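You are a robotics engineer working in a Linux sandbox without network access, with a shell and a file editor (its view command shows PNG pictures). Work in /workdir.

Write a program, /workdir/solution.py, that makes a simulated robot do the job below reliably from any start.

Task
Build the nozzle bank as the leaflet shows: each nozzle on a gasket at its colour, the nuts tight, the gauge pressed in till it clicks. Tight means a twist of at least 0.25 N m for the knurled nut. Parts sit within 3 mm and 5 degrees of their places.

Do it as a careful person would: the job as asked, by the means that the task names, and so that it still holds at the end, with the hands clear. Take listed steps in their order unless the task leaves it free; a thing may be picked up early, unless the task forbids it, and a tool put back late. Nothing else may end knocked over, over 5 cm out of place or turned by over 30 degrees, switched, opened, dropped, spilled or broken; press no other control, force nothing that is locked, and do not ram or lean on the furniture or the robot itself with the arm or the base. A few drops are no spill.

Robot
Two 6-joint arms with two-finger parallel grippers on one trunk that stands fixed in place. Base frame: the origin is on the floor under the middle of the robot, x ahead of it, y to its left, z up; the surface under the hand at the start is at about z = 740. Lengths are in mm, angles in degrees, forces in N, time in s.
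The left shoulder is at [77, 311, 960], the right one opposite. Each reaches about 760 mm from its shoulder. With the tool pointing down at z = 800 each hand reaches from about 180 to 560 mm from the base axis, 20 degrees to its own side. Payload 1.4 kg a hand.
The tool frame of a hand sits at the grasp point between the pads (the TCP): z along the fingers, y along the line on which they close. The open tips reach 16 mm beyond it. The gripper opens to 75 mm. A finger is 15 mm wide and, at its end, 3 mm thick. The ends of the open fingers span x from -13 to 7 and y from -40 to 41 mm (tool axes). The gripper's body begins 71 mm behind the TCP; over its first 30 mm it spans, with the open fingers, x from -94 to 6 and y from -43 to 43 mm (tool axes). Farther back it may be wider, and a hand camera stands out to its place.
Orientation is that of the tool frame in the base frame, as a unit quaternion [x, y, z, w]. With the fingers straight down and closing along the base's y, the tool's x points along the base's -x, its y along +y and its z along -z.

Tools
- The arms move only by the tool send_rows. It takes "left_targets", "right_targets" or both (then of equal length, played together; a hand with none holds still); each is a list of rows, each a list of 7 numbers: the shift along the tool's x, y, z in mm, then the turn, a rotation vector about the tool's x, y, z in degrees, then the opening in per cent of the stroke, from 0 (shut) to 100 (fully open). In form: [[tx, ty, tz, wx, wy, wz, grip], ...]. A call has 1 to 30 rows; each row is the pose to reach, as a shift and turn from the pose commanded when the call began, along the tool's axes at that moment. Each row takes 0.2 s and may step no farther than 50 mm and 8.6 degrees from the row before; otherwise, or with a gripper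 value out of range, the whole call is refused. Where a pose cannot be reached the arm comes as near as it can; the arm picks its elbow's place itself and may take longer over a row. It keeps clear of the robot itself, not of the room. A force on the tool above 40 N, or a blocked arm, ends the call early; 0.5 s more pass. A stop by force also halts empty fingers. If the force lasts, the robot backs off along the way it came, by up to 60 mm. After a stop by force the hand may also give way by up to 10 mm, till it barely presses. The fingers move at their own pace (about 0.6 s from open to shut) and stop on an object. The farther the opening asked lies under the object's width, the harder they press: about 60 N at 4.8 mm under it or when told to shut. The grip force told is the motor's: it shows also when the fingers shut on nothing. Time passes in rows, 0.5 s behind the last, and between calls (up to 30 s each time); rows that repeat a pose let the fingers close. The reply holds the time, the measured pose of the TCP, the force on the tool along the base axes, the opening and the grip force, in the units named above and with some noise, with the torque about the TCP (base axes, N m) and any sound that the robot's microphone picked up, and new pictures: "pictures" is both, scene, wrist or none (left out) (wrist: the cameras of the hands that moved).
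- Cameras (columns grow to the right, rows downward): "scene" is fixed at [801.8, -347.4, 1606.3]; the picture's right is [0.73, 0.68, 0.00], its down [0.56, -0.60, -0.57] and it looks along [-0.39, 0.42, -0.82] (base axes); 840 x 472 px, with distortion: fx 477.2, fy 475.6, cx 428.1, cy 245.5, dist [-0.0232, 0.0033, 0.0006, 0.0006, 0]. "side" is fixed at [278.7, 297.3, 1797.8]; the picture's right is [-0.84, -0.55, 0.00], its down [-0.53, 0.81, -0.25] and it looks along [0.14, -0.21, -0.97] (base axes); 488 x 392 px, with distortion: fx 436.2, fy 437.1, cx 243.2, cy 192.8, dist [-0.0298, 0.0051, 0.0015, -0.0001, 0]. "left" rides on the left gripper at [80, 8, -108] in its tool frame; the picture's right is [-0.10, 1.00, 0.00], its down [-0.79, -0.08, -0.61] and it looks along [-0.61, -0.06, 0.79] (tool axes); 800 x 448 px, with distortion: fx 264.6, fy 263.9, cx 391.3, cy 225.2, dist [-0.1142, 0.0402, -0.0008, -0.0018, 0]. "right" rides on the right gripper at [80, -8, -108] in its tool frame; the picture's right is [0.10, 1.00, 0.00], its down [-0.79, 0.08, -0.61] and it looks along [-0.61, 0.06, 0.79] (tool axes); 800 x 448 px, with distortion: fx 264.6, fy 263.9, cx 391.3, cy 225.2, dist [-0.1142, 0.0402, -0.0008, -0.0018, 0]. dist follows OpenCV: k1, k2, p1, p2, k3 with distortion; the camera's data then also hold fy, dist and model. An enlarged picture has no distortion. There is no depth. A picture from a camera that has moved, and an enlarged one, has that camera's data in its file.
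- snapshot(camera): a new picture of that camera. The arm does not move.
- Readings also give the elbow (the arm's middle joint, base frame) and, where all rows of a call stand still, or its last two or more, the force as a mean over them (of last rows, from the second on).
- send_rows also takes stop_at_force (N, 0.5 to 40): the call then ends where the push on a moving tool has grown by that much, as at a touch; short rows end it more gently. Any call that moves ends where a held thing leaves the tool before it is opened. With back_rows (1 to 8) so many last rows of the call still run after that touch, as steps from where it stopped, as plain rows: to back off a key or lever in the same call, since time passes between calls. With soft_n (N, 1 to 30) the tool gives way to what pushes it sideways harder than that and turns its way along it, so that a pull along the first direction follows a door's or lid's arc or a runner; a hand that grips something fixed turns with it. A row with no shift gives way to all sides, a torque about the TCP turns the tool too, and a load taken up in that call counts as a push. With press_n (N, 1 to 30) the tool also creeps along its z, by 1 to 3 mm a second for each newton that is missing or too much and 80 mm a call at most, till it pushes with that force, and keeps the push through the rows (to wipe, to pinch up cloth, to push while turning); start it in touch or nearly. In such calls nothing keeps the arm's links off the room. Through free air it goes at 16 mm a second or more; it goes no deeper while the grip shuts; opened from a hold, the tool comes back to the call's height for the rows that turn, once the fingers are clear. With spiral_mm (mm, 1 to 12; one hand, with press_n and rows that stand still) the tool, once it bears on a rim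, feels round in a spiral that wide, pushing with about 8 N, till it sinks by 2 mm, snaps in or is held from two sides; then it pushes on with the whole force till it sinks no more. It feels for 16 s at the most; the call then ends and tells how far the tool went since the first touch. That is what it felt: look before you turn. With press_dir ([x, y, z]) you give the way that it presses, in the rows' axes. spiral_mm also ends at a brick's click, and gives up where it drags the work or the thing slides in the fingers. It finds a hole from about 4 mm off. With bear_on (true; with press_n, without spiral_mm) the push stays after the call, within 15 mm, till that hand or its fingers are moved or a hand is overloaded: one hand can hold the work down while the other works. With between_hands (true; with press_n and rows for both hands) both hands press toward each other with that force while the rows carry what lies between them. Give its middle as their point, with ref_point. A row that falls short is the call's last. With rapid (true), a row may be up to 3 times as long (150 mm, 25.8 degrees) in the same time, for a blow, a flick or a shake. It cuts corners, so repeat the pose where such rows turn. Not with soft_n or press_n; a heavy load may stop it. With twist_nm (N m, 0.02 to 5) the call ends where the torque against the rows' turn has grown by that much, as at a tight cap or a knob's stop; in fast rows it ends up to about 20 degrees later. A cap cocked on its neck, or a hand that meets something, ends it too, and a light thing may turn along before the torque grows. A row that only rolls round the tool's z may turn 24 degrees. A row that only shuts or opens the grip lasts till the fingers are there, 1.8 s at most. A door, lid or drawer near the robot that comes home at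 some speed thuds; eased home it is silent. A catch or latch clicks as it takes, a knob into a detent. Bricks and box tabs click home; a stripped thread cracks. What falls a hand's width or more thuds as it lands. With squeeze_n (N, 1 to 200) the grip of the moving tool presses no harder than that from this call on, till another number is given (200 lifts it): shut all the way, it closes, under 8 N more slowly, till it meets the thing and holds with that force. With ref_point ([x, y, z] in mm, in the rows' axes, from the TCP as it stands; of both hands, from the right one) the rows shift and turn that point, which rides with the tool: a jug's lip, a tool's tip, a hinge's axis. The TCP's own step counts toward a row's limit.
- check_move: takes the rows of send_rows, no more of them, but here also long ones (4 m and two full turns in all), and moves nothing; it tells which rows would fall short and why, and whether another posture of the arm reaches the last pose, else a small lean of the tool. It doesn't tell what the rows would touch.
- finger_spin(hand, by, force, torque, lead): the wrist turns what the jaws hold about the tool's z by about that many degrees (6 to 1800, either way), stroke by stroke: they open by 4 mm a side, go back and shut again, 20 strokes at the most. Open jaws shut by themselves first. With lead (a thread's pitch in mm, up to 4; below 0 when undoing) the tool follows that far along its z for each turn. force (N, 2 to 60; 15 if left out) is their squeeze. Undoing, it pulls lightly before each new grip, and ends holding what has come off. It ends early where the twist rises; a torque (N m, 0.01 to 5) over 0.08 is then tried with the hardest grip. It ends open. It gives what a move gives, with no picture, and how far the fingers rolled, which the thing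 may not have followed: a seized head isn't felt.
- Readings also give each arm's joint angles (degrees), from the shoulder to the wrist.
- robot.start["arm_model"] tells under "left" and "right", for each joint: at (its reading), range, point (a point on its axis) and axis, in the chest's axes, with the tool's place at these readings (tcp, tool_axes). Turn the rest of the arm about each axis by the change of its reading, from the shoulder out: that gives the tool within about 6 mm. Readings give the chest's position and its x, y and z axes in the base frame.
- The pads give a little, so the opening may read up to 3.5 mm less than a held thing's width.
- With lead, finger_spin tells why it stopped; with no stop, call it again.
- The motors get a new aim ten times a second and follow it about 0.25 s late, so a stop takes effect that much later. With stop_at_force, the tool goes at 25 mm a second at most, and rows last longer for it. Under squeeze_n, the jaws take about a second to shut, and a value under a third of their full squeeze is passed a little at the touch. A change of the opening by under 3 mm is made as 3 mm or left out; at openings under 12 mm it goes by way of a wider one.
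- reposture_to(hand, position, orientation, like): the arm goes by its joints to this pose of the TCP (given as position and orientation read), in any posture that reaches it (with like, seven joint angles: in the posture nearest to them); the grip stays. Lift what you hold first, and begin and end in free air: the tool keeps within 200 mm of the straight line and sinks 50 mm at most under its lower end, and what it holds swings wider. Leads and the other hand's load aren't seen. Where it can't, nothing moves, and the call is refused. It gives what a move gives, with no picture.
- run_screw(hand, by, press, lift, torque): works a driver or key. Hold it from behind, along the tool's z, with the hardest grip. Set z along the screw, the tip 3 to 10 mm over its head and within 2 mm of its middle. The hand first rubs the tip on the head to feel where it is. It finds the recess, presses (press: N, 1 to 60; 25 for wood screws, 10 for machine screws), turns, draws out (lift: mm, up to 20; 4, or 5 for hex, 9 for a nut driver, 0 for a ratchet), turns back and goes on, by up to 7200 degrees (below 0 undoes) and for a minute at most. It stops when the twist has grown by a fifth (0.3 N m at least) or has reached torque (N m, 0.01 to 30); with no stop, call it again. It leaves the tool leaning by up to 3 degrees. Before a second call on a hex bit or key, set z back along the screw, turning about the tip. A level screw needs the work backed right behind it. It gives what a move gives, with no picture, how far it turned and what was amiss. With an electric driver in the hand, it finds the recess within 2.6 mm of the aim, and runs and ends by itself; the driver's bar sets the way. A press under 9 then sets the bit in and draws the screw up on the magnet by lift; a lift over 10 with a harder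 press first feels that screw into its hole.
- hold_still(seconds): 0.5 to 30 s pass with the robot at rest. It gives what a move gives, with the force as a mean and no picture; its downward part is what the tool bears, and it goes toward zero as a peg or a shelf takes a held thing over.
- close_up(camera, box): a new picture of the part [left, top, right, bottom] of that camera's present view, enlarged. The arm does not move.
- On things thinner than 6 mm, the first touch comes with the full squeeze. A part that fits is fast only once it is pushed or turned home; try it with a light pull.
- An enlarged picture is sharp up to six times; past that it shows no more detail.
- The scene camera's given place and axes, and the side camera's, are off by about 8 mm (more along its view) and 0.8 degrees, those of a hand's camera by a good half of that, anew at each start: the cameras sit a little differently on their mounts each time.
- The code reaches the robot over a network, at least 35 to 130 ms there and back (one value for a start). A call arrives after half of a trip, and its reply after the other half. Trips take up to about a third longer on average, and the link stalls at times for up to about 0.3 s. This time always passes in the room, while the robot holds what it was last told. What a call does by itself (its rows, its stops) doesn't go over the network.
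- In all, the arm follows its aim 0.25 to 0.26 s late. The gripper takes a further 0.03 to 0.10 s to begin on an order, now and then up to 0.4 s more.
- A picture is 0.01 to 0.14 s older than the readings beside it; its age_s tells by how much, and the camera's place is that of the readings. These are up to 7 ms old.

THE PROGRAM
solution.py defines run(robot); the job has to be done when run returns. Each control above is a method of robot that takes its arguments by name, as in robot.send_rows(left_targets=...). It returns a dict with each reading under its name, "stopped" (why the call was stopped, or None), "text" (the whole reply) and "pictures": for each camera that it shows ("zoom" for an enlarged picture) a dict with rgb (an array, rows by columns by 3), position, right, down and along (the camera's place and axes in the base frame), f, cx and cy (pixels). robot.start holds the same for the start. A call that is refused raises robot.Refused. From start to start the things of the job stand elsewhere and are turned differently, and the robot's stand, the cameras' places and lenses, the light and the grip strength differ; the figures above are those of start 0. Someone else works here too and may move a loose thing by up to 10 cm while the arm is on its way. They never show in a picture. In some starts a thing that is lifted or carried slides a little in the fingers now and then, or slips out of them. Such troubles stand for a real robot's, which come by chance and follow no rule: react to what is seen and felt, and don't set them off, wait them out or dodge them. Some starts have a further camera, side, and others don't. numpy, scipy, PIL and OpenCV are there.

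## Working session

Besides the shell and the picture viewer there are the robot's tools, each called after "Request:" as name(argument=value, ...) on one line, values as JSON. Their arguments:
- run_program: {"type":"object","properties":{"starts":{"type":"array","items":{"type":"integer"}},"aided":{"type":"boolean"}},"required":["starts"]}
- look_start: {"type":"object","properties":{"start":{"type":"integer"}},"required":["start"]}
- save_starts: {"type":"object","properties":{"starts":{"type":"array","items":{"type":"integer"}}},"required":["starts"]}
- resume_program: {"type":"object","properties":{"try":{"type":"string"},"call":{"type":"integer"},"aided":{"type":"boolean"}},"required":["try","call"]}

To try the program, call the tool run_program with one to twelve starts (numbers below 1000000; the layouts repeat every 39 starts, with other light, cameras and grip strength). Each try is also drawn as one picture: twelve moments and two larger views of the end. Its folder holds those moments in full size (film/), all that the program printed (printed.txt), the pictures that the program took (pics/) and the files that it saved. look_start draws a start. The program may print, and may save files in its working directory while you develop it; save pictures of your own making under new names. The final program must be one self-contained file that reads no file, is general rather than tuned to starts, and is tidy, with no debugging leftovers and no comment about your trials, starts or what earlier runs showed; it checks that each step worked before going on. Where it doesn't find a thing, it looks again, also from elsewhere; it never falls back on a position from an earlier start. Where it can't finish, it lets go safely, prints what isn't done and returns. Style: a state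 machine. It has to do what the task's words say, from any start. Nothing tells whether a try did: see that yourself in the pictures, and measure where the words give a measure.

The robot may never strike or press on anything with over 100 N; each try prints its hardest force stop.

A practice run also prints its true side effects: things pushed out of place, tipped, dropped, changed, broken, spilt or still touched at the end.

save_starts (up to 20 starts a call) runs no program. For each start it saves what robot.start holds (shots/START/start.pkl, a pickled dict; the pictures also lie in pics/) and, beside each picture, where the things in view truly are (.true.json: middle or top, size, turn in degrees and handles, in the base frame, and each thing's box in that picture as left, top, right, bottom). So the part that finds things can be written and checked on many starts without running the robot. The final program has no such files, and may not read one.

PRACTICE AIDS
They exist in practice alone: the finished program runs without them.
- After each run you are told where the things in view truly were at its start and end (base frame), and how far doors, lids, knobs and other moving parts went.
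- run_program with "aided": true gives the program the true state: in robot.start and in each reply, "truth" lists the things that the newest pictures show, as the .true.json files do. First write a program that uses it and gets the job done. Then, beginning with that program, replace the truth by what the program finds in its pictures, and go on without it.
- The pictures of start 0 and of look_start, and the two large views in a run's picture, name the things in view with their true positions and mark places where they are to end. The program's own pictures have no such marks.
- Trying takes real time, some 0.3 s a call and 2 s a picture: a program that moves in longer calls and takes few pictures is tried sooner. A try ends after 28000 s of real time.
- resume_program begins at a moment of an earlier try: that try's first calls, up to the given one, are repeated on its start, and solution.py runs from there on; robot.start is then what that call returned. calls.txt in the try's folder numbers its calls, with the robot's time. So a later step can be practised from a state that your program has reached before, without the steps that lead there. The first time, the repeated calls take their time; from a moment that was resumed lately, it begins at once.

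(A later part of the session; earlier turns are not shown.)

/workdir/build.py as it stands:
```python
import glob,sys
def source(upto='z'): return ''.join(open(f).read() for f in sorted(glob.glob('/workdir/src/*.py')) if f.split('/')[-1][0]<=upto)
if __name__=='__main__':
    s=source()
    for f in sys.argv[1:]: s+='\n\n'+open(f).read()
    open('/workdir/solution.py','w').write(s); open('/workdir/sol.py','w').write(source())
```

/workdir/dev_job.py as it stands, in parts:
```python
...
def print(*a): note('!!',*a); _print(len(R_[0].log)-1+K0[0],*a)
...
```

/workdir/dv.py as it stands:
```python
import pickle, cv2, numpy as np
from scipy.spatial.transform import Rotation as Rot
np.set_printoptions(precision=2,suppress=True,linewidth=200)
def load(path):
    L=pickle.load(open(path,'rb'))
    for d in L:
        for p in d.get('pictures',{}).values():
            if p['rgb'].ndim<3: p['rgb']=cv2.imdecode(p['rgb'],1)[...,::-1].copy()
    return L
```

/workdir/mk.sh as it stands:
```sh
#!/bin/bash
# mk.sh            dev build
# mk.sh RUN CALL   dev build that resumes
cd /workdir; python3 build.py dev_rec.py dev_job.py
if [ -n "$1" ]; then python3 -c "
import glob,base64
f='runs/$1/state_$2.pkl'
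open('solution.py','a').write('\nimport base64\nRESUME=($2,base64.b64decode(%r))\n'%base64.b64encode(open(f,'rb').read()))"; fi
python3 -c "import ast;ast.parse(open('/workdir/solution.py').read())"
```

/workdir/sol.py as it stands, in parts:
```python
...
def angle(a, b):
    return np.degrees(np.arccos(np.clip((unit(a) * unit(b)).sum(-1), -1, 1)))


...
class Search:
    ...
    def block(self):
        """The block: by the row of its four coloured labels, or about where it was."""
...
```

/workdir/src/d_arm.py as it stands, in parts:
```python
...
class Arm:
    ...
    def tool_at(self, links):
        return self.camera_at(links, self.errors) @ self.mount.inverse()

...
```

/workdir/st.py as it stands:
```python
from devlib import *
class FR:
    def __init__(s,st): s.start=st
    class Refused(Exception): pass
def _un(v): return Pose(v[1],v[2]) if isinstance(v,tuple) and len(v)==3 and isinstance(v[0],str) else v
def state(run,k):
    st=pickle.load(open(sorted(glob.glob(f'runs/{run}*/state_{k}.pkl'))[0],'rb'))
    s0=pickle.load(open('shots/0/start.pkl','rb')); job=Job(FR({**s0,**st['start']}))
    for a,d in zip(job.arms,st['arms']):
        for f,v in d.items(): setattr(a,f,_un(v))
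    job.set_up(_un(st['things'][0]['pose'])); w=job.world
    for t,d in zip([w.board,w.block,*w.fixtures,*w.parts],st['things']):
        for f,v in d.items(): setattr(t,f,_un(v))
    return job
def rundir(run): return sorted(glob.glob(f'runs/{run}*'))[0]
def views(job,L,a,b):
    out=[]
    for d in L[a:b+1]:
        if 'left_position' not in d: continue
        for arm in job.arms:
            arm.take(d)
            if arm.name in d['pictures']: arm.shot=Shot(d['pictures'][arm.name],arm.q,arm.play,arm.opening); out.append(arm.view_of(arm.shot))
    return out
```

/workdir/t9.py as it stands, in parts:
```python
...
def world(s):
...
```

```bash
cd /workdir && cat src/b_shapes.py src/f_search.py; cat dev_job.py dev_rec.py t21.py
```

```text
# ---------------------------------------------------------------------------- shapes

def ring(z, radius, x=0.0, y=0.0):
    """Points and tangents of a level circle."""
    outward = heading(np.linspace(0, 360, max(16, int(2.5 * radius)), endpoint=False))
    return outward * radius + [x, y, z], np.cross(Z, outward)


def line(a, b, spacing=3.0):
    """Points and tangents of a straight edge."""
    a, b = np.array(a, float), np.array(b, float)
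    count = max(2, int(norm(b - a) / spacing))
    shares = (np.arange(count)[:, None] + 0.7) / (count + 0.4)
    return a + shares * (b - a), np.tile(unit(b - a), (count, 1))


def polygon(corners, spacing=3.0):
    return [line(a, b, spacing) for a, b in zip(corners, corners[1:] + corners[:1])]


def rings(*circles):
    return np.vstack([ring(*circle)[0] for circle in circles])


class Shape:
    """What a thing looks like and the room it takes, in its own frame.

    Cylinders are (x, y, radius, bottom, top), boxes are (low corner, high corner), patches
    give surface points by colour, and rests are the tilts at which it can lie on a table.
    """

    def __init__(self, edges=(), cylinders=(), boxes=(), patches=None, middle=(0, 0, 0), rests=(0,)):
        self.fixed_edges, self.rests = list(edges), rests
        self.cylinders = np.array(cylinders, float).reshape(-1, 5)
        self.boxes = np.array(boxes, float).reshape(-1, 2, 3)
        self.patches = patches or {}
        self.middle = np.array(middle, float)

    def edges(self, eye):
        """Points and tangents of the edges that show from the eye."""
        found = self.fixed_edges + self.silhouettes(eye)
        points, tangents = (np.vstack(column) for column in zip(*found))
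        shown = ~self.hides(points, eye)
        return points[shown], tangents[shown]

    def silhouettes(self, eye):
        found = []
        for x, y, radius, bottom, top in self.cylinders:
            sight = eye[:2] - [x, y]
            if norm(sight) > 1.2 * radius and top - bottom > 6:
                spread = np.degrees(np.arccos(radius / norm(sight)))
                for side in radius * heading(azimuth(sight) + np.array([-spread, spread])):
                    found.append(line(side + [x, y, bottom], side + [x, y, top], 2.5))
        return found

    def hides(self, points, eye, skin=0.3):
        """Which points this shape covers from the eye."""
        sight = eye - points
        sight = np.where(abs(sight) < 1e-6, 1e-6, sight)
        hidden = np.zeros(len(points), bool)
        for x, y, radius, bottom, top in self.cylinders:
            span = np.sort((np.array([[bottom + skin], [top - skin]]) - points[:, 2]) / sight[:, 2], 0)
            near, far = np.clip(span, 0, 1)
            start, way = points[:, :2] - [x, y], sight[:, :2]
            share = np.clip(-(start * way).sum(1) / (way * way).sum(1), near, far)
            hidden |= (far > near) & (norm(start + share[:, None] * way) < radius - skin)
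        for low, high in self.boxes:
            a, b = (low + skin - points) / sight, (high - skin - points) / sight
            hidden |= np.minimum(a, b).max(1).clip(0) < np.maximum(a, b).min(1).clip(None, 1)
        return hidden

    def distance(self, points):
        """How far the points are from the shape; below zero inside it."""
        overhangs = [abs(points - (low + high) / 2) - (high - low) / 2 for low, high in self.boxes]
        for x, y, radius, bottom, top in self.cylinders:
            height = abs(points[..., 2] - (bottom + top) / 2) - (top - bottom) / 2
            overhangs.append(np.stack([norm(points[..., :2] - [x, y]) - radius, height], -1))
        return np.min([norm(o.clip(0)) + o.max(-1).clip(None, 0) for o in overhangs], 0)

    def outward(self, points):
        """The directions of the surface at these points."""
        return np.stack([self.distance(points + d) - self.distance(points - d) for d in np.eye(3)], -1)

    @cached_property
    def hull(self):
        """Points spread over the outside."""
        points = [rings((bottom, r, x, y), ((bottom + top) / 2, r, x, y), (top, r, x, y))[::2]
                  for x, y, r, bottom, top in self.cylinders]
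        for low, high in self.boxes:
            counts = np.ceil((high - low) / 18).astype(int) + 1
            lattice = grid(*map(np.linspace, low, high, counts))
            points.append(lattice[((lattice == low) | (lattice == high)).any(1)])
        return np.vstack(points)

    @cached_property
    def reach(self):
        """Radius about the middle that holds the whole shape."""
        return norm(self.hull - self.middle).max()


class BoardShape(Shape):
    """The board with its four gasket posts and the gauge holder; its top is at z = 0."""

    HALF = np.array([150.0, 360.0, 0.0])
    POSTS = [(-118, 168, 9), (-118, 106, 9), (-118, -53, 9), (-118, -115, 9)]
    HOLDER = (-115, -180, 6)

    def __init__(self, edges=()):
        stands = [(x, y, 11, 0, z) for x, y, z in self.POSTS] + [(*self.HOLDER[:2], 13, 0, 20)]
        super().__init__(edges, stands, [(-self.HALF - 8 * Z, self.HALF)])

    def silhouettes(self, eye):
        found = []
        for across, along in ((X, Y), (-X, Y), (Y, X), (-Y, X)):
            out, run = across * (self.HALF - 0.2), along * self.HALF
            foot = out - Z * (7.8 if eye @ across > out @ across else 0.2)
            found.append(line(foot - run, foot + run, 6))
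        return found


# The block's frame lies on the middle of its underside; x points to the inlet.
PORT_X = {"yellow": -82.1, "blue": -12.1, "green": 57.9, "red": 127.9}
PORT_Y, SOCKET_X = 4.4, -139.3
BLOCK_TOP, BOSS_TOP, SPIGOT_TOP, SOCKET_TOP = 36.0, 50.0, 60.0, 52.0


def block_shape():
    edges = polygon([(-161.2, -31, 35.8), (161.7, -31, 35.8), (161.7, 31.2, 35.8), (-161.2, 31.2, 35.8)], 4)
    edges += [line((-160, y, 0.9), (160, y, 0.9), 10) for y in (-31.8, 31.8)]
    edges += [ring(SOCKET_TOP, 8.8, SOCKET_X, PORT_Y), ring(SOCKET_TOP, 5.8, SOCKET_X, PORT_Y),
              ring(36, 9, SOCKET_X, PORT_Y)]
    cylinders = [(SOCKET_X, PORT_Y, 8.9, 36, SOCKET_TOP)]
    patches = {"yellow": rings((44, 8.9, SOCKET_X, PORT_Y))}
    for colour, x in PORT_X.items():
        edges += polygon([(x - 20, -29.6, 36), (x + 20, -29.6, 36), (x + 20, -18.7, 36), (x - 20, -18.7, 36)])
        edges += polygon([(x - 20, -32, 11), (x + 20, -32, 11), (x + 20, -32, 29), (x - 20, -32, 29)])
        edges += [ring(36, 16.1, x, PORT_Y), ring(BOSS_TOP, 15, x, PORT_Y), ring(BOSS_TOP, 6.7, x, PORT_Y),
                  ring(SPIGOT_TOP, 4.1, x, PORT_Y), ring(SPIGOT_TOP, 5.4, x, PORT_Y)]
        cylinders += [(x, PORT_Y, 16.2, 36, BOSS_TOP - 0.8), (x, PORT_Y, 6.6, 49, SPIGOT_TOP - 1.2)]
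        label = grid(x + np.array([-17, -13, 13, 17]), [-27, -24, -21], [36])
        patches[colour] = np.vstack([label, patches.get(colour, label[:0])])
    boxes = [((-162.5, -32, 0), (162.5, 32, 36)), ((162, -11, 7), (184, 11, 29))]
    return Shape(edges, cylinders, boxes, patches, (0, 0, 30))


def nozzle_shape(colour):
    circles = [(0, 14.5), (4.4, 14.3), (19.8, 10), (40.2, 10.1), (42.3, 8.7), (42.3, 6.5), (0, 7)]
    band = {colour: rings((22, 10.1), (29, 10.1), (36, 10.1))}
    return Shape([ring(*c) for c in circles], [(0, 0, 14.4, 0, 4), (0, 0, 10, 4, 41)], [], band, 21 * Z, (0, 97))


BOARD = BoardShape()
STOCKED_BOARD = BoardShape([ring(z + 4, 14.5, x, y) for x, y, z in BoardShape.POSTS])
BEAM = Shape([line((162, -420, z), (162, 420, z), 8) for z in (795, 858)], [], [((-40, -430, 795), (162, 430, 858))],
             middle=(162, 0, 826))
LEAFLET = Shape(boxes=[((0, -330, 0), (200, 330, 300))])
BLOCK = block_shape()
NOZZLES = {colour: nozzle_shape(colour) for colour in PORT_X}
GASKET = Shape([ring(0.3, 14.6), ring(3.5, 14.6), ring(3.5, 7.1), ring(0.3, 7.1)], [(0, 0, 14.6, 0, 3.5)], [],
               {"pale": rings((3.5, 11), (0, 11))}, 2 * Z)
NUT = Shape([ring(0.3, 20.55), ring(21, 20.15), ring(21, 10.7), ring(0, 16.5)], [(0, 0, 20.5, 0, 20.6)], [],
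            {"yellow": rings((6, 20.6), (15, 20.6), (21, 15), (0, 18.5))}, 10.5 * Z, (0, 90, 180))
GAUGE = Shape([ring(0, 4), ring(24, 20.2), ring(39, 20.3), ring(41.2, 20.7), ring(42, 18.8)],
              [(0, 0, 4, 0, 22.5), (0, 0, 20.3, 22.5, 41.5)], [],
              {"pale": rings((41.7, 7)), "grey": rings((41.7, 15)), "dark": rings((31, 20.4), (22.4, 14)),
               "yellow": rings((8, 4.1))[::2]}, 27 * Z, (0, 53, 90, 180))

# A finger by its sections: place along the tool's z, thickness, and the pad's far edge in x.
FINGER_FRONT, FINGER_TIP = 7.0, 16.0
FINGER = np.array([(16, 2.65, -3.6), (13, 3.3, -6.4), (8, 4.1, -11.1), (0, 5.5, -17.8), (-6, 6.5, -21.2),
                   (-12, 7.75, -24.9), (-20, 11.1, -30.1), (-30, 15.2, -36.3), (-40, 19.3, -43),
                   (-50, 23.4, -62), (-60, 25.5, -94)])


class HandShape(Shape):
    """The gripper at an opening, in the tool frame."""

    def __init__(self, opening):
        self.half = opening / 2
        span = max(self.half + 26, 50)
        edges, boxes = [], [((-94, -span, -101), (FINGER_FRONT, span, -58))]
        for side in (-1, 1):
            pad = side * self.half
            edges.append(line((FINGER_FRONT - 1, pad, FINGER_TIP), (FINGER[0, 2], pad, FINGER_TIP)))
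            for (z0, thick0, far0), (z1, thick1, far1) in zip(FINGER, FINGER[1:]):
                outer0, outer1 = pad + side * thick0, pad + side * thick1
                if z1 > -55:
                    edges.append(line((FINGER_FRONT, outer0, z0), (FINGER_FRONT, outer1, z1), 2))
                if z1 > -45 and opening > 25:
                    edges.append(line((far0, pad, z0), (far1, pad, z1), 2))
                boxes.append(((far1, min(pad, outer1), z1), (FINGER_FRONT, max(pad, outer1), z0)))
        super().__init__(edges, [], boxes)

    def edges(self, eye):
        return tuple(np.vstack(column) for column in zip(*self.fixed_edges))

    @cached_property
    def fingers(self):
        points = []
        for z in (16, 13, 9, 4, -2, -10, -20, -32, -45):
            thick, far = (np.interp(-z, -FINGER[:, 0], FINGER[:, k]) for k in (1, 2))
            xs = np.linspace(far, FINGER_FRONT, 3 + int(-far / 14))
            points.append(grid(xs, np.outer([-1, 1], [self.half, self.half + thick]).ravel(), [z]))
        return np.vstack(points)

    @cached_property
    def body(self):
        """Points of the rails, the wrist and the camera."""
        span = self.boxes[0, 1, 1]
        return np.vstack([grid(np.linspace(-94, 7, 5), np.linspace(-span, span, 5), [-60]),
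                          grid([-94, -44, 7], [-span, 0, span], [-101]),
                          rings((-150, 42, -44), (-205, 42, -44))[::13],
                          grid([60, 78, 96], [-26, 0, 26], [-126, -90]), grid([35], [-15, 15], [-115])])


@lru_cache(maxsize=200)
def hand_shape(opening):
    return HandShape(opening)


# ---------------------------------------------------------------------------- finding things

FOUND = 0.42     # the score from which a fit counts
SPOT_Z = 754.0   # the height at which the bench is mapped


class Search:
    """Finds the block and the loose parts in a set of views."""

    CELL = 3.0

    def __init__(self, world, views):
        self.world, self.views = world, views
        x, y, _ = world.board.pose.p
        self.xs, self.ys = x + np.arange(-400, 180, self.CELL), y + np.arange(-570, 570, self.CELL)

    def fused(self, z, measure):
        """A map of the bench at a height: some measure of the pictures, averaged over the views."""
        points = grid(self.xs, self.ys, [z]).reshape(len(self.xs), len(self.ys), 3)
        total, weights = 0, 0.05
        for view in self.views:
            image, shown = view.plan(self.xs, self.ys, z)
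            sight = view.camera.p - points
            weight = shown * (400 * view.focal[0] * sight[..., 2] / norm(sight) ** 3) ** 2
            total, weights = total + weight * measure(image, shown), weights + weight
        return total / weights

    def sights(self, shape, pose, without=(), count=3):
        """The sights that show a place best."""
        middle, covers = pose(shape.middle), self.world.covers(without)
        hull = pose(shape.hull[::1 + len(shape.hull) // 40])
        merits = [view.shows(hull, covers).mean() ** 2 * view.scale(middle)
                  * np.clip(angle(view.camera.p - middle, Z), 15, 35) for view in self.views]
        chosen = [self.views[k] for k in np.argsort(merits)[::-1][:count] if merits[k] > 0.15 * max(merits) > 0]
        return [Sight(view if shape is BLOCK else view.crop(middle, 52), shape, covers) for view in chosen]

    def beam(self):
        """The robot's own beam, whose front the hands come close to."""
        sights = [Sight(view, BEAM) for view in self.views if view.camera.p[0] > 190]
        sights = [sight for sight in sights if sight.outline(Pose())[2] > 0.2]
        fit = Matcher(sights).find([Pose()], [12, 0, 1, 0, 0, 0.7]) if sights else Fit(None)
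        if fit.score > 0.35:
            self.world.fixtures[0].pose = fit.pose

    def block(self):
        """The block: by the row of its four coloured labels, or about where it was."""
        maps = self.fused(BOARD_Z + 32, lambda image, _: np.array([image.colour(name) for name in PORT_X]))
        maps = [np.log(cv2.GaussianBlur(m, (0, 0), 2.5) + 0.002) for m in maps]
        guesses = []
        for yaw in range(0, 360, 4):
            offsets = np.array([[x, -24, 0] for x in PORT_X.values()]) @ about(Z, yaw).T / self.CELL
            votes = sum(np.roll(m, -offset[:2].round().astype(int), (0, 1)) for m, offset in zip(maps, offsets))
            i, j = np.unravel_index(votes.argmax(), votes.shape)
            guesses.append((votes[i, j], level(self.xs[i], self.ys[j], 0, yaw)))
        guesses = [self.world.grounded(BLOCK, max(guesses, key=lambda g: g[0])[1]), self.world.block.pose]
        return best_of(self.block_about(guess) for guess in guesses if guess is not None)

    def block_about(self, guess):
        """The block lying flat, or leaning where it lies half on the board."""
        sights = self.sights(BLOCK, guess, [self.world.block], 4)
        if not sights:
            return Fit(guess)
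        flat, leaning = (Matcher(sights).find([guess], [6, 6, 1.5 + lean, lean, lean / 3, 2.5], 1200) for lean in (0.2, 3))
        astride = np.ptp(self.world.ground(flat.pose(BLOCK.hull), 5)) > 0
        return leaning if astride and leaning.score > flat.score + 0.1 else flat

    def standing_out(self, image, shown):
        """Where a flattened picture shows neither bare table nor bare board."""
        lab = cv2.cvtColor(image.rgb, cv2.COLOR_RGB2Lab)
        points = grid(self.xs, self.ys, [0]).reshape(*shown.shape, 3)
        on_board = self.world.ground(points) > TABLE_Z
        grounds = [np.median(lab[shown & area], 0) for area in (on_board, ~on_board) if (shown & area).sum() > 200]
        gaps = [norm((lab.astype(np.float32) - g) * [0.14, 1, 1]) for g in [cv2.medianBlur(lab, 23), *grounds]]
        return ramp(np.min(gaps, 0), 3, 9)

    def spots(self):
        """Places where something stands or lies, the clearest first."""
        strength = cv2.GaussianBlur(self.fused(SPOT_Z, self.standing_out), (0, 0), 2.2)
        peaks = np.argwhere((strength > 0.22) & (strength == cv2.dilate(strength, np.ones((9, 9)))))
        peaks = peaks[np.argsort(-strength[tuple(peaks.T)])]
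        spots = np.c_[self.xs[peaks[:, 0]], self.ys[peaks[:, 1]], np.full(len(peaks), SPOT_Z)]
        if self.world.block.pose is not None:
            spots = spots[self.world.room(spots[:, None], [self.world.block]) > 6]
        return spots[:40]

    def spots_on_block(self):
        spots = grid(np.arange(-160, 161, 16), [-24, -8, 8, 24], [BOSS_TOP - 2])
        return self.world.block.pose(spots[BLOCK.distance(spots) > 8])

    def part(self, shape, spot, fallen):
        """The best fit of a part about a spot: standing, or with fallen in any other rest."""
        world, tilts = self.world, shape.rests[1:] if fallen else shape.rests[:1]
        guesses = [world.rest(shape, spot, tilt, towards) for tilt in tilts
                   for towards in range(0, 360 if tilt % 180 else 1, 30)]
        on_block = spot[2] > SPOT_Z
        guesses = [guess.shifted(BLOCK_TOP * Z * on_block) for guess in guesses]
        sights = self.sights(shape, guesses[0]) if guesses else []
        if not sights or not self.has_colours(sights):
            return Fit(None)
        guesses += [] if fallen or on_block else world.perches(shape, spot)
        lean = 9 if on_block or world.on_edge(shape, spot) else 1.5
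        fit = Matcher(sights).find(guesses, [6, 6, 0.3 * lean + 0.7, lean, lean, 12 if fallen else 0], 300)
        middle = fit.pose(shape.middle)
        fit.score -= 0.1 * (shape is GASKET) + 0.06 * sum(norm(middle - doubt) < 15 for doubt in world.doubts)
        fit.score -= 0.02 * max(min(abs(fit.pose.tilt - rest) for rest in shape.rests) - 24, 0)
        fit.score -= 0.1 * max(-2 - world.room(fit.pose(shape.hull), [world.block]), 0)
        return fit

    @staticmethod
    def has_colours(sights):
        """Whether the close views hold enough of the shape's chief colour to be worth a fit."""
        colour = next(iter(sights[0].shape.patches))
        return max(sight.view.image.colour(colour).mean() for sight in sights) > 0.006

    def parts(self, missing):
        """Gives the missing parts the poses that fit best, each spot to one part."""
        for spots, fallen in product((self.spots(), self.spots_on_block()), (False, True)):
            shapes = {part.shape: None for part in missing if part.pose is None}
            free = [spot for spot in spots if not self.taken(spot)]
            fits = [(self.part(shape, spot, fallen), shape) for spot in free for shape in shapes]
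            for fit, shape in sorted(fits, key=lambda pair: -pair[0].score):
                takers = [part for part in missing if part.pose is None and part.shape is shape]
                if fit.score > FOUND and fit.shown > 0.6 and takers and not self.taken(fit.pose(shape.middle)):
                    takers[0].pose = self.world.at_rest(shape, fit.pose) or fit.pose

    def taken(self, spot):
        return any(norm((part.middle - spot)[:2]) < 19 for part in self.world.parts if part.pose is not None)
# ---- development hooks
import traceback
def _wrap(cls,name,after=None,before=None):
    f=getattr(cls,name)
    def g(s,*a,**k):
        if before: before(s,*a,**k)
        r=f(s,*a,**k)
        if after: after(s,r,*a,**k)
        return r
    g.__name__=name; setattr(cls,name,g)
R_=[None]; NOTES=[]
def note(*a):
    t=' '.join(str(x) for x in a); NOTES.append(f"{len(R_[0].log)-1+K0[0]} {t}"); open('notes.txt','a').write(NOTES[-1]+'\n')
def keep(**k): R_[0].log.append(dict(call='keep',**k)) if 0 else R_[0].log[-1].setdefault('keep',[]).append(k)
NAMES={BLOCK:'block',NUT:'nut',GASKET:'gasket',GAUGE:'gauge',BEAM:'beam',STOCKED_BOARD:'board',**{v:k for k,v in NOZZLES.items()}}
def _cov(cs): return [(NAMES.get(sh) or 2*sh.half,p.p,p.R) for sh,p in cs]
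def _view(v):
    d=dict(focal=v.focal,centre=v.centre,dist=v.distortion,cam=(v.camera.p,v.camera.R),covers=_cov(v.covers),rgb=cv2.imencode('.png',v.image.rgb)[1] if v.image.size[0]!=800 else None,size=v.image.size)
    if hasattr(v,'whole'): d['whole']=_view(v.whole)
    return d
def _find(s,r,guesses,spread,*a,**k):
    n=NAMES.get(s.sights[0].shape)
    if QUIET[0] or r.pose is None: return
    note('  fit',n,f'{r.score:.2f} {r.shown:.2f}',r.pose.minus(guesses[0]))
    keep(shape=n,pose=(r.pose.p,r.pose.R),guess=(guesses[0].p,guesses[0].R),score=r.score,spread=spread,sights=[(_view(x.view),_cov(x.covers)) for x in s.sights])
QUIET=[0]
_wrap(Matcher,'find',_find)
def _q(v):
    def f(*a,**k): QUIET[0]=v
    return f
_wrap(Search,'parts',_q(0),_q(1)); _wrap(Hand,'calibrate',_q(0),_q(1))
_wrap(Arm,'settle',lambda s,r,g,*a,**k: note('  settle',g.minus(s.tool)))
_wrap(Arm,'set_opening',lambda s,r,o,**k: note('  shut',s.opening,s.reply[s.name+'_finger_force']) if o==0 else 0)
_wrap(Hand,'stroke',lambda s,r,nut,ends,sq,lim: note('  stroke',sq,round(r[0],1),r[1],R_[0].peak,s.arm.tool(GRIPS[NUT].pad)-nut.pose(GRIPS[NUT].point)))
_wrap(Hand,'sits',lambda s,r,p,v: note('  sits',p.name,p.port,r,p.fast))
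_wrap(Hand,'press',lambda s,r: note('  press',r,s.height_on_block()))
_wrap(Hand,'lift_block',lambda s,r,h: note('  lifted',h,(s.arm.tool@s.arm.held.in_hand).p,round((s.arm.tool@s.arm.held.in_hand).tilt,1),s.arm.q,s.arm.load))
_wrap(Hand,'insert',lambda s,r,seat,like: note('  insert',seat.port,r,(seat.pose(s.world.block).inverse()@s.arm.tool@s.arm.held.in_hand).p))
_wrap(Hand,'height_on_block',lambda s,r: note('  height',round(r,1)))
_wrap(Hand,'reach_round',lambda s,r,t,tool: note('  round',s.arm.name,t.name,round(180-tool.tilt),s.arm.tool.inverse()(t.pose(t.grip.point))-t.grip.pad))
for _n in ('survey','inspect','slide_block','fetch_block','pick','set_down','fit','tighten','recover','finish'):
    _wrap(Job,_n,None,lambda s,_n=_n: note(_n.upper(),getattr(getattr(s,'part',0),'name','') if _n!='survey' else ''))
_wrap(Job,'survey',lambda s,r: note('  missing',[p.name for p in s.world.parts if p.pose is None],[len(a.sightings) for a in s.arms]))
_wrap(Hand,'leave_block',lambda s,r: note('  left block',s.world.block.pose.p,round(s.world.block.pose.yaw)))
_wrap(Job,'take_block',lambda s,r: note('  to',s.station.p,round(s.station.yaw)))
MOST_IN_A_ROW,MOST_SETBACKS=4,9
ARMF=('mount','errors','sightings','friction','trim','play','grip','load','q','aim','opening')
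def _pk(v): return ('P',np.array(v.p),np.array(v.R)) if isinstance(v,Pose) else v
def _un(v): return Pose(v[1],v[2]) if isinstance(v,tuple) and len(v)==3 and isinstance(v[0],str) else v
def _things(w): return [w.board,w.block,*w.fixtures,*w.parts]
def _save(job):
    st=dict(start={k:ST0[0][k] for k in ('arm_model','chest position')},arms=[{f:_pk(getattr(a,f)) for f in ARMF} for a in job.arms],
            things=[{k:_pk(v) for k,v in vars(t).items() if k not in ('shape','grip')} for t in _things(job.world)],parked=[h.parked for h in job.hands])
    pickle.dump(st,open(f'state_{len(R_[0].log)-1+K0[0]}.pkl','wb'))
_wrap(Job,'choose',None,_save)
ST0=[None]; K0=[0]
def _resume(robot):
    st=pickle.loads(RESUME[1]); K0[0]=RESUME[0]; robot.start={**robot.start,**st['start']}; ST0[0]=robot.start
    job=Job(robot)
    for a,d in zip(job.arms,st['arms']):
        for f,v in d.items(): setattr(a,f,_un(v))
    def begin():
        job.set_up(_un(st['things'][0]['pose']))
        for t,d in zip(_things(job.world),st['things']):
            for f,v in d.items(): setattr(t,f,_un(v))
        for h,p in zip(job.hands,st['parked']): h.parked=p
        job.hand=job.hands[0]; job.surveys=1
        return job.choose
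    job.find_bench=begin
    return job
_print=print
def print(*a): note('!!',*a); _print(len(R_[0].log)-1+K0[0],*a)
def run(robot):
    robot=R_[0]=Recorder(robot)
    ST0[0]=robot.start
    try: (_resume(robot) if 'RESUME' in globals() else Job(robot)).run()
    except Exception: _print(traceback.format_exc()[-1200:])
    finally: robot.save(); open('notes.txt','w').write('\n'.join(NOTES))
# ---- development recorder
import pickle, time
np.set_printoptions(precision=1,suppress=True,linewidth=220)
class Recorder:
    def __init__(s,robot):
        s._f=open('log.tmp','wb'); s._n=0; s._r=robot; s.start=robot.start; s.Refused=robot.Refused; s.log=[]; s.truth=robot.start.get('truth'); s._add('start',{},robot.start)
    def _add(s,name,kw,r):
        d={a:b for a,b in r.items() if a!='pictures'}
        d['pictures']={c:{a:(cv2.imencode('.png',b[...,::-1])[1] if a=='rgb' else b) for a,b in p.items()} for c,p in r.get('pictures',{}).items()}
        d['call']=name; d['kw']=kw; s._flush(); s.log.append(d)
        if r.get('truth'): s.truth=r['truth']
    def __getattr__(s,name):
        def call(**kw):
            try: r=getattr(s._r,name)(**kw)
            except s.Refused as e: s.log.append(dict(call=name,kw=kw,refused=str(e))); raise
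            s._add(name,kw,r); s.ms=(getattr(s,'ms',[]) if 'ms' in vars(s) else [])[-6:]+[max((r.get(a+'_moment',[0]*3)[2] for a in ('left','right')),key=abs)]; s.peak=s.ms[:-2]; return r
        return call
    def _flush(s):
        while s._n<len(s.log): pickle.dump(s.log[s._n],s._f); s.log[s._n]=None; s._n+=1
    def save(s):
        import os
        s._flush(); s._f.close(); f=open('log.tmp','rb'); pickle.dump([pickle.load(f) for _ in range(s._n)],open('log.pkl','wb')); os.remove('log.tmp')
from t9 import *
for s in map(int,sys.argv[1:]):
    W,A=world(s); j=Job.__new__(Job); j.world=W; j.arms=A; j.planner=Planner(W,A); out=[]; t0=time.time()
    for n in range(6):
        try: st=j.plan_block().__name__
        except Lost: out.append('LOST'); break
        t=j.transfer
        if st=='pick': out.append(f'move {j.part.name} {desc(t)}'); stage(W,j.part,t); continue
        q=t.arm.solve(t.take)[0]
        out.append(f"{st} {t.port} {desc(t)} tau {t.arm.chain.torques(q,15)[1]:.1f} el {q[2]:.0f} by {j.station.minus(W.block.pose)[[0,1,5]].round()}"); W.block.pose=j.station
        if st=='fetch_block': break
    print(s,' | '.join(out),f'{time.time()-t0:.0f}s',flush=True)
```

```bash
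cd /workdir && cp -r src src_bak6 && ./mk.sh && cat t9.py t35.py t40.py t44.py && ls runs | tail -40
```

```text
from devlib import *
class R: pass
def world(s):
    T=truth(s); r=R(); r.start=pickle.load(open(f'shots/{s}/start.pkl','rb')); W=World(board_truth(T)); A=[Arm(r,h) for h in ('left','right')]
    rng=np.random.default_rng(s)
    for t in T:
        n=t['name']; c=np.array(t['centre'],float)
        if 'block' in n: W.block.pose=level(*c[:2],748,t['yaw'])@Pose([-11,0,0]); continue
        p=[p for p in W.parts if p.name in n and p.pose is None and 'board' not in n]
        if not p: continue
        p=p[0]; h=19 if p.shape is GAUGE else p.shape.middle[2]
        if t['tilt']>45: p.pose=W.rest(p.shape,c,97,rng.uniform(0,360))
        elif t['tilt']>2: p.pose=W.perches(p.shape,c)[-4]
        else: p.pose=Pose(c-h*Z)
    return W,A
def desc(t): return f"{t.arm.name[0]}{180-t.take.tilt:.0f}>{180-t.put.tilt:.0f}:{t.cost:.1f}"
def stage(W,p,t):
    pose=t.put@t.take.inverse()@p.pose; tilt=min(p.shape.rests,key=lambda r:abs(r-pose.tilt)); p.pose=W.rest(p.shape,pose(p.shape.middle),tilt,azimuth(pose.axis))
if __name__=='__main__':
  for s in map(int,sys.argv[1:]):
    W,A=world(s); P=Planner(W,A); t0=time.time(); out=[]
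    for st,bl in P.stations():
        t=P.block_transfer(st)
        if t: break
    if not t: out.append('NO BLOCK'); st,bl=P.stations()[0]
    out.append(f"st {st.p[:2]} {st.yaw:.0f} h{P.carry_height(st)-740:.0f} {desc(t) if t else ''} blockers {[p.name for p in bl]}")
    for p in bl:
        t=P.next_transfer(p,None,[Thing('x',BLOCK,st)]); out.append(desc(t) if t else 'NOMOVE')
        if t: stage(W,p,t)
    W.block.pose=st
    for group in (W.gaskets,W.nozzles,W.nuts,[W.gauge]):
        out.append('|')
        ports=sorted(PORT_X,key=lambda c:-st([PORT_X[c],0,0])[1]) if len(group)>1 else ['socket']
        for port in ports:
            seat=Seat(port,group[0].shape); c=[p for p in group if not p.port and p.pose is not None and (group is not W.nozzles or port in p.name)]
            if not c: out.append('absent'); continue
            p=max(c,key=lambda p:p.middle[1]) ; o=[]
            for k in range(4):
                t=P.next_transfer(p,seat); o.append(desc(t) if t else f'FAIL{p.middle}')
                if not t or t.seat: break
                stage(W,p,t)
            out.append('+'.join(o)); p.port=port; p.pose=seat.pose(W.block)
    print(s,' '.join(out),f'{time.time()-t0:.0f}s',flush=True)
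from devlib import *
from aims import aims
import os,re
np.set_printoptions(precision=1)
for d in sorted(glob.glob('runs/0[12]*/notes.txt')):
    N=open(d).read().split('\n'); ks=[]
    for i,l in enumerate(N):
        if 'FETCH_BLOCK' in l:
            for m in N[i+1:i+14]:
                if 'round' in m: arm,lean=m.split()[2],m.split()[4]
                if ' to ' in m: ks.append((int(m.split()[0]),arm,lean)); break
    if not ks or not os.path.exists(d[:-9]+'log.pkl'): continue
    L=pickle.load(open(d[:-9]+'log.pkl','rb'))
    if 'arm_model' not in L[0] or L[0].get('time_s',1)>0: continue
    for x in L: x.setdefault('pictures',{})
    for k,name,lean in ks:
        a=Arm(type('R',(),dict(start=L[0]))(),name); q0=a.posture_in(L[k]); T=a.chain.torques(q0,15.)
        r=L[k+1]; rows=np.array(r['kw'][name+'_targets']); r2=L[k+2]
        print(d[5:16],k,name,'lean',lean,'reach %.0f'%norm((np.array(L[k][name+'_position'])-a.base)[:2]),'T',T[1:4],'cmd',rows[-1][:6],'dz %.1f'%(r[name+'_position'][2]-L[k][name+'_position'][2]),'dq',(a.posture_in(r)-q0)[1:4],'F',r[name+'_force'],(r['stopped'] or '')[26:60],'| next dz %.0f'%(r2[name+'_position'][2]-L[k][name+'_position'][2]),r2[name+'_force'],(r2['stopped'] or '')[26:60])
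    del L
from st import *
job=state('023_start15',61); w=job.world; P=job.planner
print('board',w.board.pose.p,w.board.pose.yaw,'block',w.block.pose.p,w.block.pose.yaw)
for p in w.loose(): print(p.name,p.middle,round(p.pose.tilt))
st=P.stations(); print(len(st))
station=st[0][0]; block=w.block; height=P.carry_height(station); move=station@block.pose.inverse()
for arm in job.arms:
    holds=P.block_holds(arm,block.pose); print(arm.name,len(holds))
    if len(holds):
        tq=arm.chain.torques(holds.links,BLOCK_WEIGHT)[:,1]; dr=arm.droop(holds.links,BLOCK_WEIGHT)
        for k in range(len(holds)): print(holds.leans[k],holds.spins[k],round(tq[k],1),round(dr[k],1),holds.links[k],round(holds.costs[k],1))
import glob,re,numpy as np,pickle
from st import *
np.set_printoptions(precision=0,suppress=True)
for r in sorted(glob.glob('runs/023_*')+glob.glob('runs/021_*')):
    mode=None
    for line in open(r+'/notes.txt'):
        w=line.split()
        if w[1] in('SLIDE_BLOCK','FETCH_BLOCK'): mode=w[1]; k0=int(w[0])
        vec=lambda: np.array(line[line.find('[')+1:line.find(']')].split(),float)
        if w[1]=='round': how=' '.join(w[2:5])
        if w[1]=='to': to=vec(); yaw=w[-1]
        if w[1:3]==['left','block'] and mode=='SLIDE_BLOCK':
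            st=pickle.load(open(f'{r}/state_{k0}.pkl','rb')); p0=st['things'][1]['pose']; d=(to-p0[1])[:2]; u=unit(d)
            print(r[5:],k0,how,'plan',d,round(norm(d)),'short',round((to-vec())[:2]@u),'side',round(float(u[0]*(vec()-to)[1]-u[1]*(vec()-to)[0])),'yaw',round(azimuth(p0[2][:,0])),yaw,w[-1])
013_start12
013_start13
013_start26
013_start8
014_start0
015_start0
016_start0
017_start0
018_start0
019_start0
019_start1
019_start2
019_start3
020_start0
020_start1
020_start10
020_start13
020_start2
020_start20
020_start3
020_start4
021_start0
021_start1
021_start11
021_start13
021_start17
021_start2
021_start20
021_start4
022_start13
023_start11
023_start13
023_start15
023_start28
023_start3
023_start4
023_start7
023_start9
024_start4
025_start15
```

```bash
cd /workdir && (timeout 550 python3 t21.py 0 1 2 3 4 5 6 7 8 9 10 11 12 13 14 > /tmp/a1.txt 2>&1 &  timeout 550 python3 t21.py 15 16 17 18 19 20 21 22 23 24 25 26 27 28 > /tmp/a2.txt 2>&1; wait); cat /tmp/a1.txt /tmp/a2.txt
```

```text
0 slide_block red r24>24:3.6 tau 20.1 el 63 by [-20. 100.   0.] | fetch_block blue l28>28:1.6 tau 19.0 el 81 by [-242. -159.  -10.] 7s
1 fetch_block blue l20>20:2.1 tau 19.2 el 72 by [-234. -169.   -2.] 1s
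2 move nut r0>0:0.0 | slide_block yellow r24>24:3.8 tau 20.9 el 56 by [-80. -40.   0.] | fetch_block blue r16>16:1.2 tau 19.0 el 68 by [-224.  182.  -10.] 12s
3 slide_block yellow r16>16:2.7 tau 20.8 el 45 by [-90.  80.   0.] | fetch_block blue l12>12:1.7 tau 19.5 el 59 by [-170.   59.    0.] 9s
4 slide_block yellow l36>36:9.6 tau 22.3 el 52 by [-90.   0.  -3.] | move yellow nozzle l0>0:0.0 | slide_block yellow l16>16:2.4 tau 20.5 el 51 by [  0. 140.  -2.] | fetch_block blue l28>28:1.2 tau 18.9 el 82 by [-230. -215.  -10.] 17s
5 slide_block yellow l16>16:2.4 tau 20.6 el 50 by [-30.  40.   0.] | fetch_block blue l24>24:2.6 tau 19.1 el 77 by [-216. -104.    0.] 10s
6 fetch_block blue l24>24:3.0 tau 19.0 el 76 by [-282. -157.   24.] 0s
7 slide_block green r20>20:2.7 tau 20.8 el 51 by [-20. -20.   0.] | move nut r0>0:0.0 | slide_block green r12>12:1.6 tau 20.3 el 47 by [  0. -80.   0.] | fetch_block blue r16>16:3.0 tau 19.8 el 58 by [-232.  124.  -16.] 31s
8 slide_block green l20>20:3.0 tau 21.0 el 49 by [-60.   0.   0.] | fetch_block blue l24>24:2.7 tau 19.2 el 69 by [-240.  -62.   11.] 6s
9 slide_block yellow l24>24:4.4 tau 21.2 el 51 by [-30.  20.   0.] | move yellow nozzle l0>0:0.0 | slide_block yellow l16>16:2.4 tau 20.5 el 51 by [  0. 120.   0.] | fetch_block blue l24>24:3.1 tau 19.4 el 73 by [-263. -197.    0.] 23s
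10 slide_block green l20>20:3.2 tau 21.1 el 47 by [-70.  40.   0.] | fetch_block blue l12>12:1.6 tau 19.5 el 59 by [-193.   20.    3.] 9s
11 slide_block yellow l36>36:9.3 tau 22.2 el 53 by [-90. -20.  -5.] | move yellow nozzle l0>0:0.0 | slide_block yellow l16>16:2.5 tau 20.6 el 49 by [-10. 100.  -2.] | fetch_block blue l28>28:1.4 tau 19.0 el 81 by [-171. -170.   -2.] 16s
12 slide_block blue l24>24:4.1 tau 21.6 el 45 by [-60.  40.   0.] | fetch_block blue l24>24:2.5 tau 19.0 el 73 by [-235. -101.   16.] 7s
13 fetch_block blue l8>8:0.3 tau 18.9 el 62 by [-193.   33.    0.] 1s
14 slide_block green l24>24:3.6 tau 21.0 el 54 by [-50.  40. -14.] | fetch_block blue l24>24:3.9 tau 19.7 el 69 by [-275. -249.   -0.] 5s
15 slide_block yellow l28>28:5.2 tau 21.3 el 56 by [-50. 100.  -9.] | fetch_block blue l28>28:5.4 tau 19.8 el 68 by [-282. -143.   -1.] 4s
16 fetch_block blue l32>32:3.8 tau 19.2 el 79 by [-235.  -47.   -2.] 1s
17 slide_block yellow l40>40:12.1 tau 22.7 el 50 by [-80.  60.   0.] | move yellow nozzle l0>0:0.0 | slide_block yellow l16>16:2.6 tau 20.7 el 47 by [ 0. 60.  0.] | fetch_block blue l28>28:5.5 tau 20.0 el 69 by [-271. -148.   -2.] 17s
18 slide_block blue l24>24:2.7 tau 20.9 el 57 by [-20.   0.   0.] | fetch_block blue l28>28:5.2 tau 19.9 el 69 by [-273. -158.    0.] 6s
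19 fetch_block blue l20>20:2.0 tau 19.1 el 73 by [-229. -120.   -1.] 1s
20 move yellow nozzle l0>0:0.0 | slide_block red l44>44:16.2 tau 23.1 el 50 by [-120.  120.    2.] | fetch_block blue l28>28:5.1 tau 19.8 el 71 by [-259. -132.   -0.] 3s
21 fetch_block blue l8>8:2.3 tau 19.8 el 51 by [-217.  -16.   -8.] 1s
22 slide_block yellow l28>28:6.9 tau 22.0 el 46 by [-50.  60.   0.] | fetch_block blue l28>28:3.2 tau 19.6 el 76 by [-236.  -42.   -7.] 5s
23 slide_block blue l28>28:4.2 tau 21.3 el 57 by [-50.  40.  18.] | fetch_block blue l28>28:1.3 tau 19.0 el 82 by [-229. -153.  -24.] 6s
24 fetch_block blue l8>8:1.8 tau 19.6 el 54 by [-249. -175.   -5.] 1s
25 move green nozzle l0>0:0.0 | fetch_block blue l28>28:5.5 tau 19.9 el 70 by [-281. -145.   -9.] 2s
26 slide_block yellow l24>24:4.1 tau 21.1 el 53 by [-30.  60.   0.] | fetch_block blue l28>28:4.9 tau 19.8 el 72 by [-259. -112.   -1.] 7s
27 slide_block yellow r8>8:1.7 tau 20.0 el 48 by [-50. -60.  15.] | fetch_block blue r8>8:1.6 tau 19.5 el 55 by [-222.   33.    7.] 11s
28 slide_block yellow l24>24:4.4 tau 21.2 el 51 by [-30.  20.   0.] | move yellow nozzle l0>0:0.0 | slide_block yellow l16>16:2.4 tau 20.5 el 51 by [ 0. 60.  0.] | fetch_block blue l24>24:4.5 tau 19.9 el 68 by [-263. -151.    0.] 22s
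```

```bash
cd /workdir && grep -h -B6 "lifted" runs/02[0135]_*/notes.txt | grep -E "round|lifted|to " | cut -c1-200; cat st.py devlib.py | head -80
```

```text
96   round left block 24 [-0.1  0.1  1. ]
97   to [300.  84. 740.] 90
100   lifted 817.0 [510.7  55.3 801.4] 0.9 [ 27.9  48.4  63.5  45.4  79.5 -23.4] 17.861393548721527
68   round right block 24 [1.  0.8 1.1]
69   to [292.  98. 740.] 90
72   lifted 817.0 [483.6  -5.4 805.3] 1.3 [31.9 45.2 67.9 41.7 83.2 -7.4] 17.213724625655026
61   round left block 28 [0.2 0.  1.6]
62   to [292. -56. 740.] -106
65   lifted 817.0 [530.3  52.6 798. ] 2.2 [ 23.8  48.1  65.4  40.6  80.7 -15.1] 18.51361228882854
45   round left block 16 [-0.2  1.   0.5]
46   to [300. -28. 740.] -90
49   lifted 819.8 [531.4 129.8 805.6] 0.7 [19.2 50.8 57.3 54.5 96.1 19.6] 17.635050580038115
45   round left block 8 [-1.1 -0.8  0.2]
46   to [284. 140. 740.] -90
49   lifted 817.0 [476.8 109.6 800.1] 0.9 [21.7 51.  58.3 61.7 92.8 24. ] 18.204151954236387
175   round left block 28 [1.3 1.3 0.6]
176   to [308. -14. 740.] -90
179   lifted 809.0 [572.6 187.2 791.6] 1.6 [ 10.5  52.5  59.1  48.6  75.2 -40.6] 18.129608642766176
67   round right block 16 [-1.9  0.2  0.8]
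68   to [332.  42. 740.] 74
71   lifted 805.8 [ 545.2 -144.2  794.2] 1.3 [ 19.7  49.6  62.5  54.4 100.8  34.2] 17.120327561250654
172   round left block 28 [-0.2  1.1  0.4]
173   to [308.   0. 740.] 90
176   lifted 810.8560538367758 [567.1 168.9 794. ] 1.1 [ 13.8  50.8  61.9  46.   72.  -40.4] 18.00832780799294
74   round left block 28 [-1.2  0.3  2.3]
75   to [332.   0. 740.] -98
78   lifted 817.0 [552.5 194.  800.7] 2.3 [10.8 48.3 64.2 44.6 99.5 12.3] 17.78450870545398
79   round left block 24 [0.  0.4 1.4]
80   to [372.  28. 740.] -82
83   lifted 823.5 [570.3 181.8 809.7] 0.7 [12.2 46.9 63.8 41.  93.   8.8] 17.547324221231566
46   round left block 8 [1.3 0.3 2. ]
47   to [284. 140. 740.] -90
50   lifted 817.0 [479.5 108.6 804.4] 0.8 [21.6 51.2 57.  62.  93.1 23.9] 17.331700248569973
137   round left block 24 [-0.   1.   1.1]
138   to [292. -14. 740.] -90
141   lifted 823.5 [556.5 199.9 803.8] 1.9 [  9.5  51.4  57.   51.6  80.9 -26.2] 18.533491789667323
55   round right block 24 [-0.5 -0.7  0.5]
56   to [292.  98. 740.] 90
59   lifted 817.0 [491.8   6.4 799.6] 2.2 [32.5 49.5 61.7 43.7 83.  -7.3] 18.044549923897897
69   round left block 32 [0.2 1.  1.8]
70   to [332.   0. 740.] -98
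73   lifted 817.0 [545.5 181.5 798.3] 2.6 [12.4 43.5 74.4 35.1 99.3 10.1] 18.227954049124264
95   round right block 36 [1.  0.1 0.8]
96   to [300.  28. 740.] -106
99   lifted 809.5 [516.  -55.9 793.5] 17.2 [ 21.7  47.7  69.   43.5  62.8 -47. ] 17.390949253203736
145   round left block 4 [0.1 0.4 0.7]
146   to [300.  42. 740.] -106
149   lifted 809.0 [328.8  17.3 798.6] 4.8 [40.9 37.1 84.1 62.5 91.8 58.4] 16.950363395366367
104   round left block 36 [ 0.1 -0.4  2.3]
105   to [292.   0. 740.] -90
108   lifted 809.5 [562.4 159.  789.2] 9.0 [  9.3  50.3  64.2  42.5  63.4 -43.1] 18.398455957397847
67   round left block 24 [-0.6  1.2  2.1]
68   to [284.  98. 740.] -82
71   lifted 817.0 [588.5 206.3 814.7] 15.9 [ 12.7  67.2  23.8  75.  108.4  58.4] 15.071654959734541
from devlib import *
class FR:
    def __init__(s,st): s.start=st
    class Refused(Exception): pass
def _un(v): return Pose(v[1],v[2]) if isinstance(v,tuple) and len(v)==3 and isinstance(v[0],str) else v
def state(run,k):
    st=pickle.load(open(sorted(glob.glob(f'runs/{run}*/state_{k}.pkl'))[0],'rb'))
    s0=pickle.load(open('shots/0/start.pkl','rb')); job=Job(FR({**s0,**st['start']}))
    for a,d in zip(job.arms,st['arms']):
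        for f,v in d.items(): setattr(a,f,_un(v))
    job.set_up(_un(st['things'][0]['pose'])); w=job.world
    for t,d in zip([w.board,w.block,*w.fixtures,*w.parts],st['things']):
        for f,v in d.items(): setattr(t,f,_un(v))
    return job
def rundir(run): return sorted(glob.glob(f'runs/{run}*'))[0]
def views(job,L,a,b):
    out=[]
    for d in L[a:b+1]:
        if 'left_position' not in d: continue
        for arm in job.arms:
            arm.take(d)
            if arm.name in d['pictures']: arm.shot=Shot(d['pictures'][arm.name],arm.q,arm.play,arm.opening); out.append(arm.view_of(arm.shot))
    return out
import build,pickle,json,glob,time,sys
open('/workdir/sol.py','w').write(build.source())
from sol import *
import sol
from dv import load
from mont import mont
from lay import truth
np.set_printoptions(precision=2,suppress=True,linewidth=200)
def overlay(m,pose,sc=2,text=None,im=None,col=(255,0,255)):
    m=m.sights[0] if hasattr(m,'sights') else m
    v=m.view
    if im is None: im=cv2.resize(v.image.rgb[...,::-1],None,fx=sc,fy=sc,interpolation=cv2.INTER_CUBIC)
    for u in v.project(m.outline(pose)[0]): cv2.circle(im,tuple(np.round(((u+.5)*sc-.5)*8).astype(int)),9,col,-1,cv2.LINE_AA,3)
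    if text: cv2.putText(im,text,(3,13),0,.45,(0,0,0),3); cv2.putText(im,text,(3,13),0,.45,(255,255,255),1)
    return im
def board_truth(T):
    b=[t for t in T if 'board' in t['name']]
    if b: return level(*b[0]['centre'][:2],748,b[0]['yaw']+90)
    g=np.array([t['centre'] for t in T if 'gasket' in t['name']]); g=g[np.argsort(-g[:,1])]; yaw=azimuth(g[0]-g[-1])-90
    return level(*(g.mean(0)-about(Z,yaw)@np.mean(BoardShape.POSTS,0))[:2],748,yaw)
```

```bash
cd /workdir && cat > t47.py <<'E'
from st import *
import re
for r in sorted(glob.glob('runs/02[0135]_*')):
    mode=None
    if not glob.glob(r+'/notes.txt'): continue
    for line in open(r+'/notes.txt'):
        w=line.split()
        if len(w)<2: continue
        if w[1]=='FETCH_BLOCK': k0=int(w[0])
        if w[1]=='round': arm,lean=w[2],w[4]
        if w[1]=='lifted':
            v=[np.array(x.split(),float) for x in re.findall(r'\[(.*?)\]',line)]; tilt=line.split(']')[1].split()[0]
            try: job=state(r[5:],k0)
            except Exception as e: continue
            a=[a for a in job.arms if a.name==arm][0]; t=a.tool_at(v[1]); b=job.world.block.pose
            print(r[5:],arm,lean,'tilt',tilt,'off-along %.0f'%min(angle(t.R[:,1],b.R[:,0]),angle(-t.R[:,1],b.R[:,0])),'ytilt %.0f'%np.degrees(np.arcsin(t.R[2,1])),'el',v[1][2],'z',v[0][2],w[2])
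E
python3 t47.py
```

```text
020_start10 left 24 tilt 0.9 off-along 40 ytilt -0 el 63.5 z 801.4 817.0
020_start3 right 24 tilt 1.3 off-along 50 ytilt 0 el 67.9 z 805.3 817.0
021_start0 left 28 tilt 2.2 off-along 40 ytilt -0 el 65.4 z 798.0 817.0
021_start1 left 16 tilt 0.7 off-along 1 ytilt 1 el 57.3 z 805.6 819.8
021_start13 left 8 tilt 0.9 off-along 0 ytilt 0 el 58.3 z 800.1 817.0
021_start17 left 28 tilt 1.6 off-along 50 ytilt 1 el 59.1 z 791.6 809.0
021_start2 right 16 tilt 1.3 off-along 10 ytilt -1 el 62.5 z 794.2 805.8
021_start20 left 28 tilt 1.1 off-along 50 ytilt -1 el 61.9 z 794.0 810.8560538367758
021_start4 left 28 tilt 2.3 off-along 2 ytilt 1 el 64.2 z 800.7 817.0
023_start11 left 24 tilt 0.7 off-along 10 ytilt 1 el 63.8 z 809.7 823.5
023_start13 left 8 tilt 0.8 off-along 0 ytilt 0 el 57.0 z 804.4 817.0
023_start28 left 24 tilt 1.9 off-along 40 ytilt 1 el 57.0 z 803.8 823.5
023_start3 right 24 tilt 2.2 off-along 50 ytilt 0 el 61.7 z 799.6 817.0
023_start4 left 32 tilt 2.6 off-along 2 ytilt 2 el 74.4 z 798.3 817.0
023_start7 right 36 tilt 17.2 off-along 70 ytilt 1 el 69.0 z 793.5 809.5
023_start7 left 4 tilt 4.8 off-along 2 ytilt 2 el 84.1 z 798.6 809.0
023_start9 left 36 tilt 9.0 off-along 60 ytilt -0 el 64.2 z 789.2 809.5
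025_start15 left 24 tilt 15.9 off-along 40 ytilt -0 el 23.8 z 814.7 817.0
```

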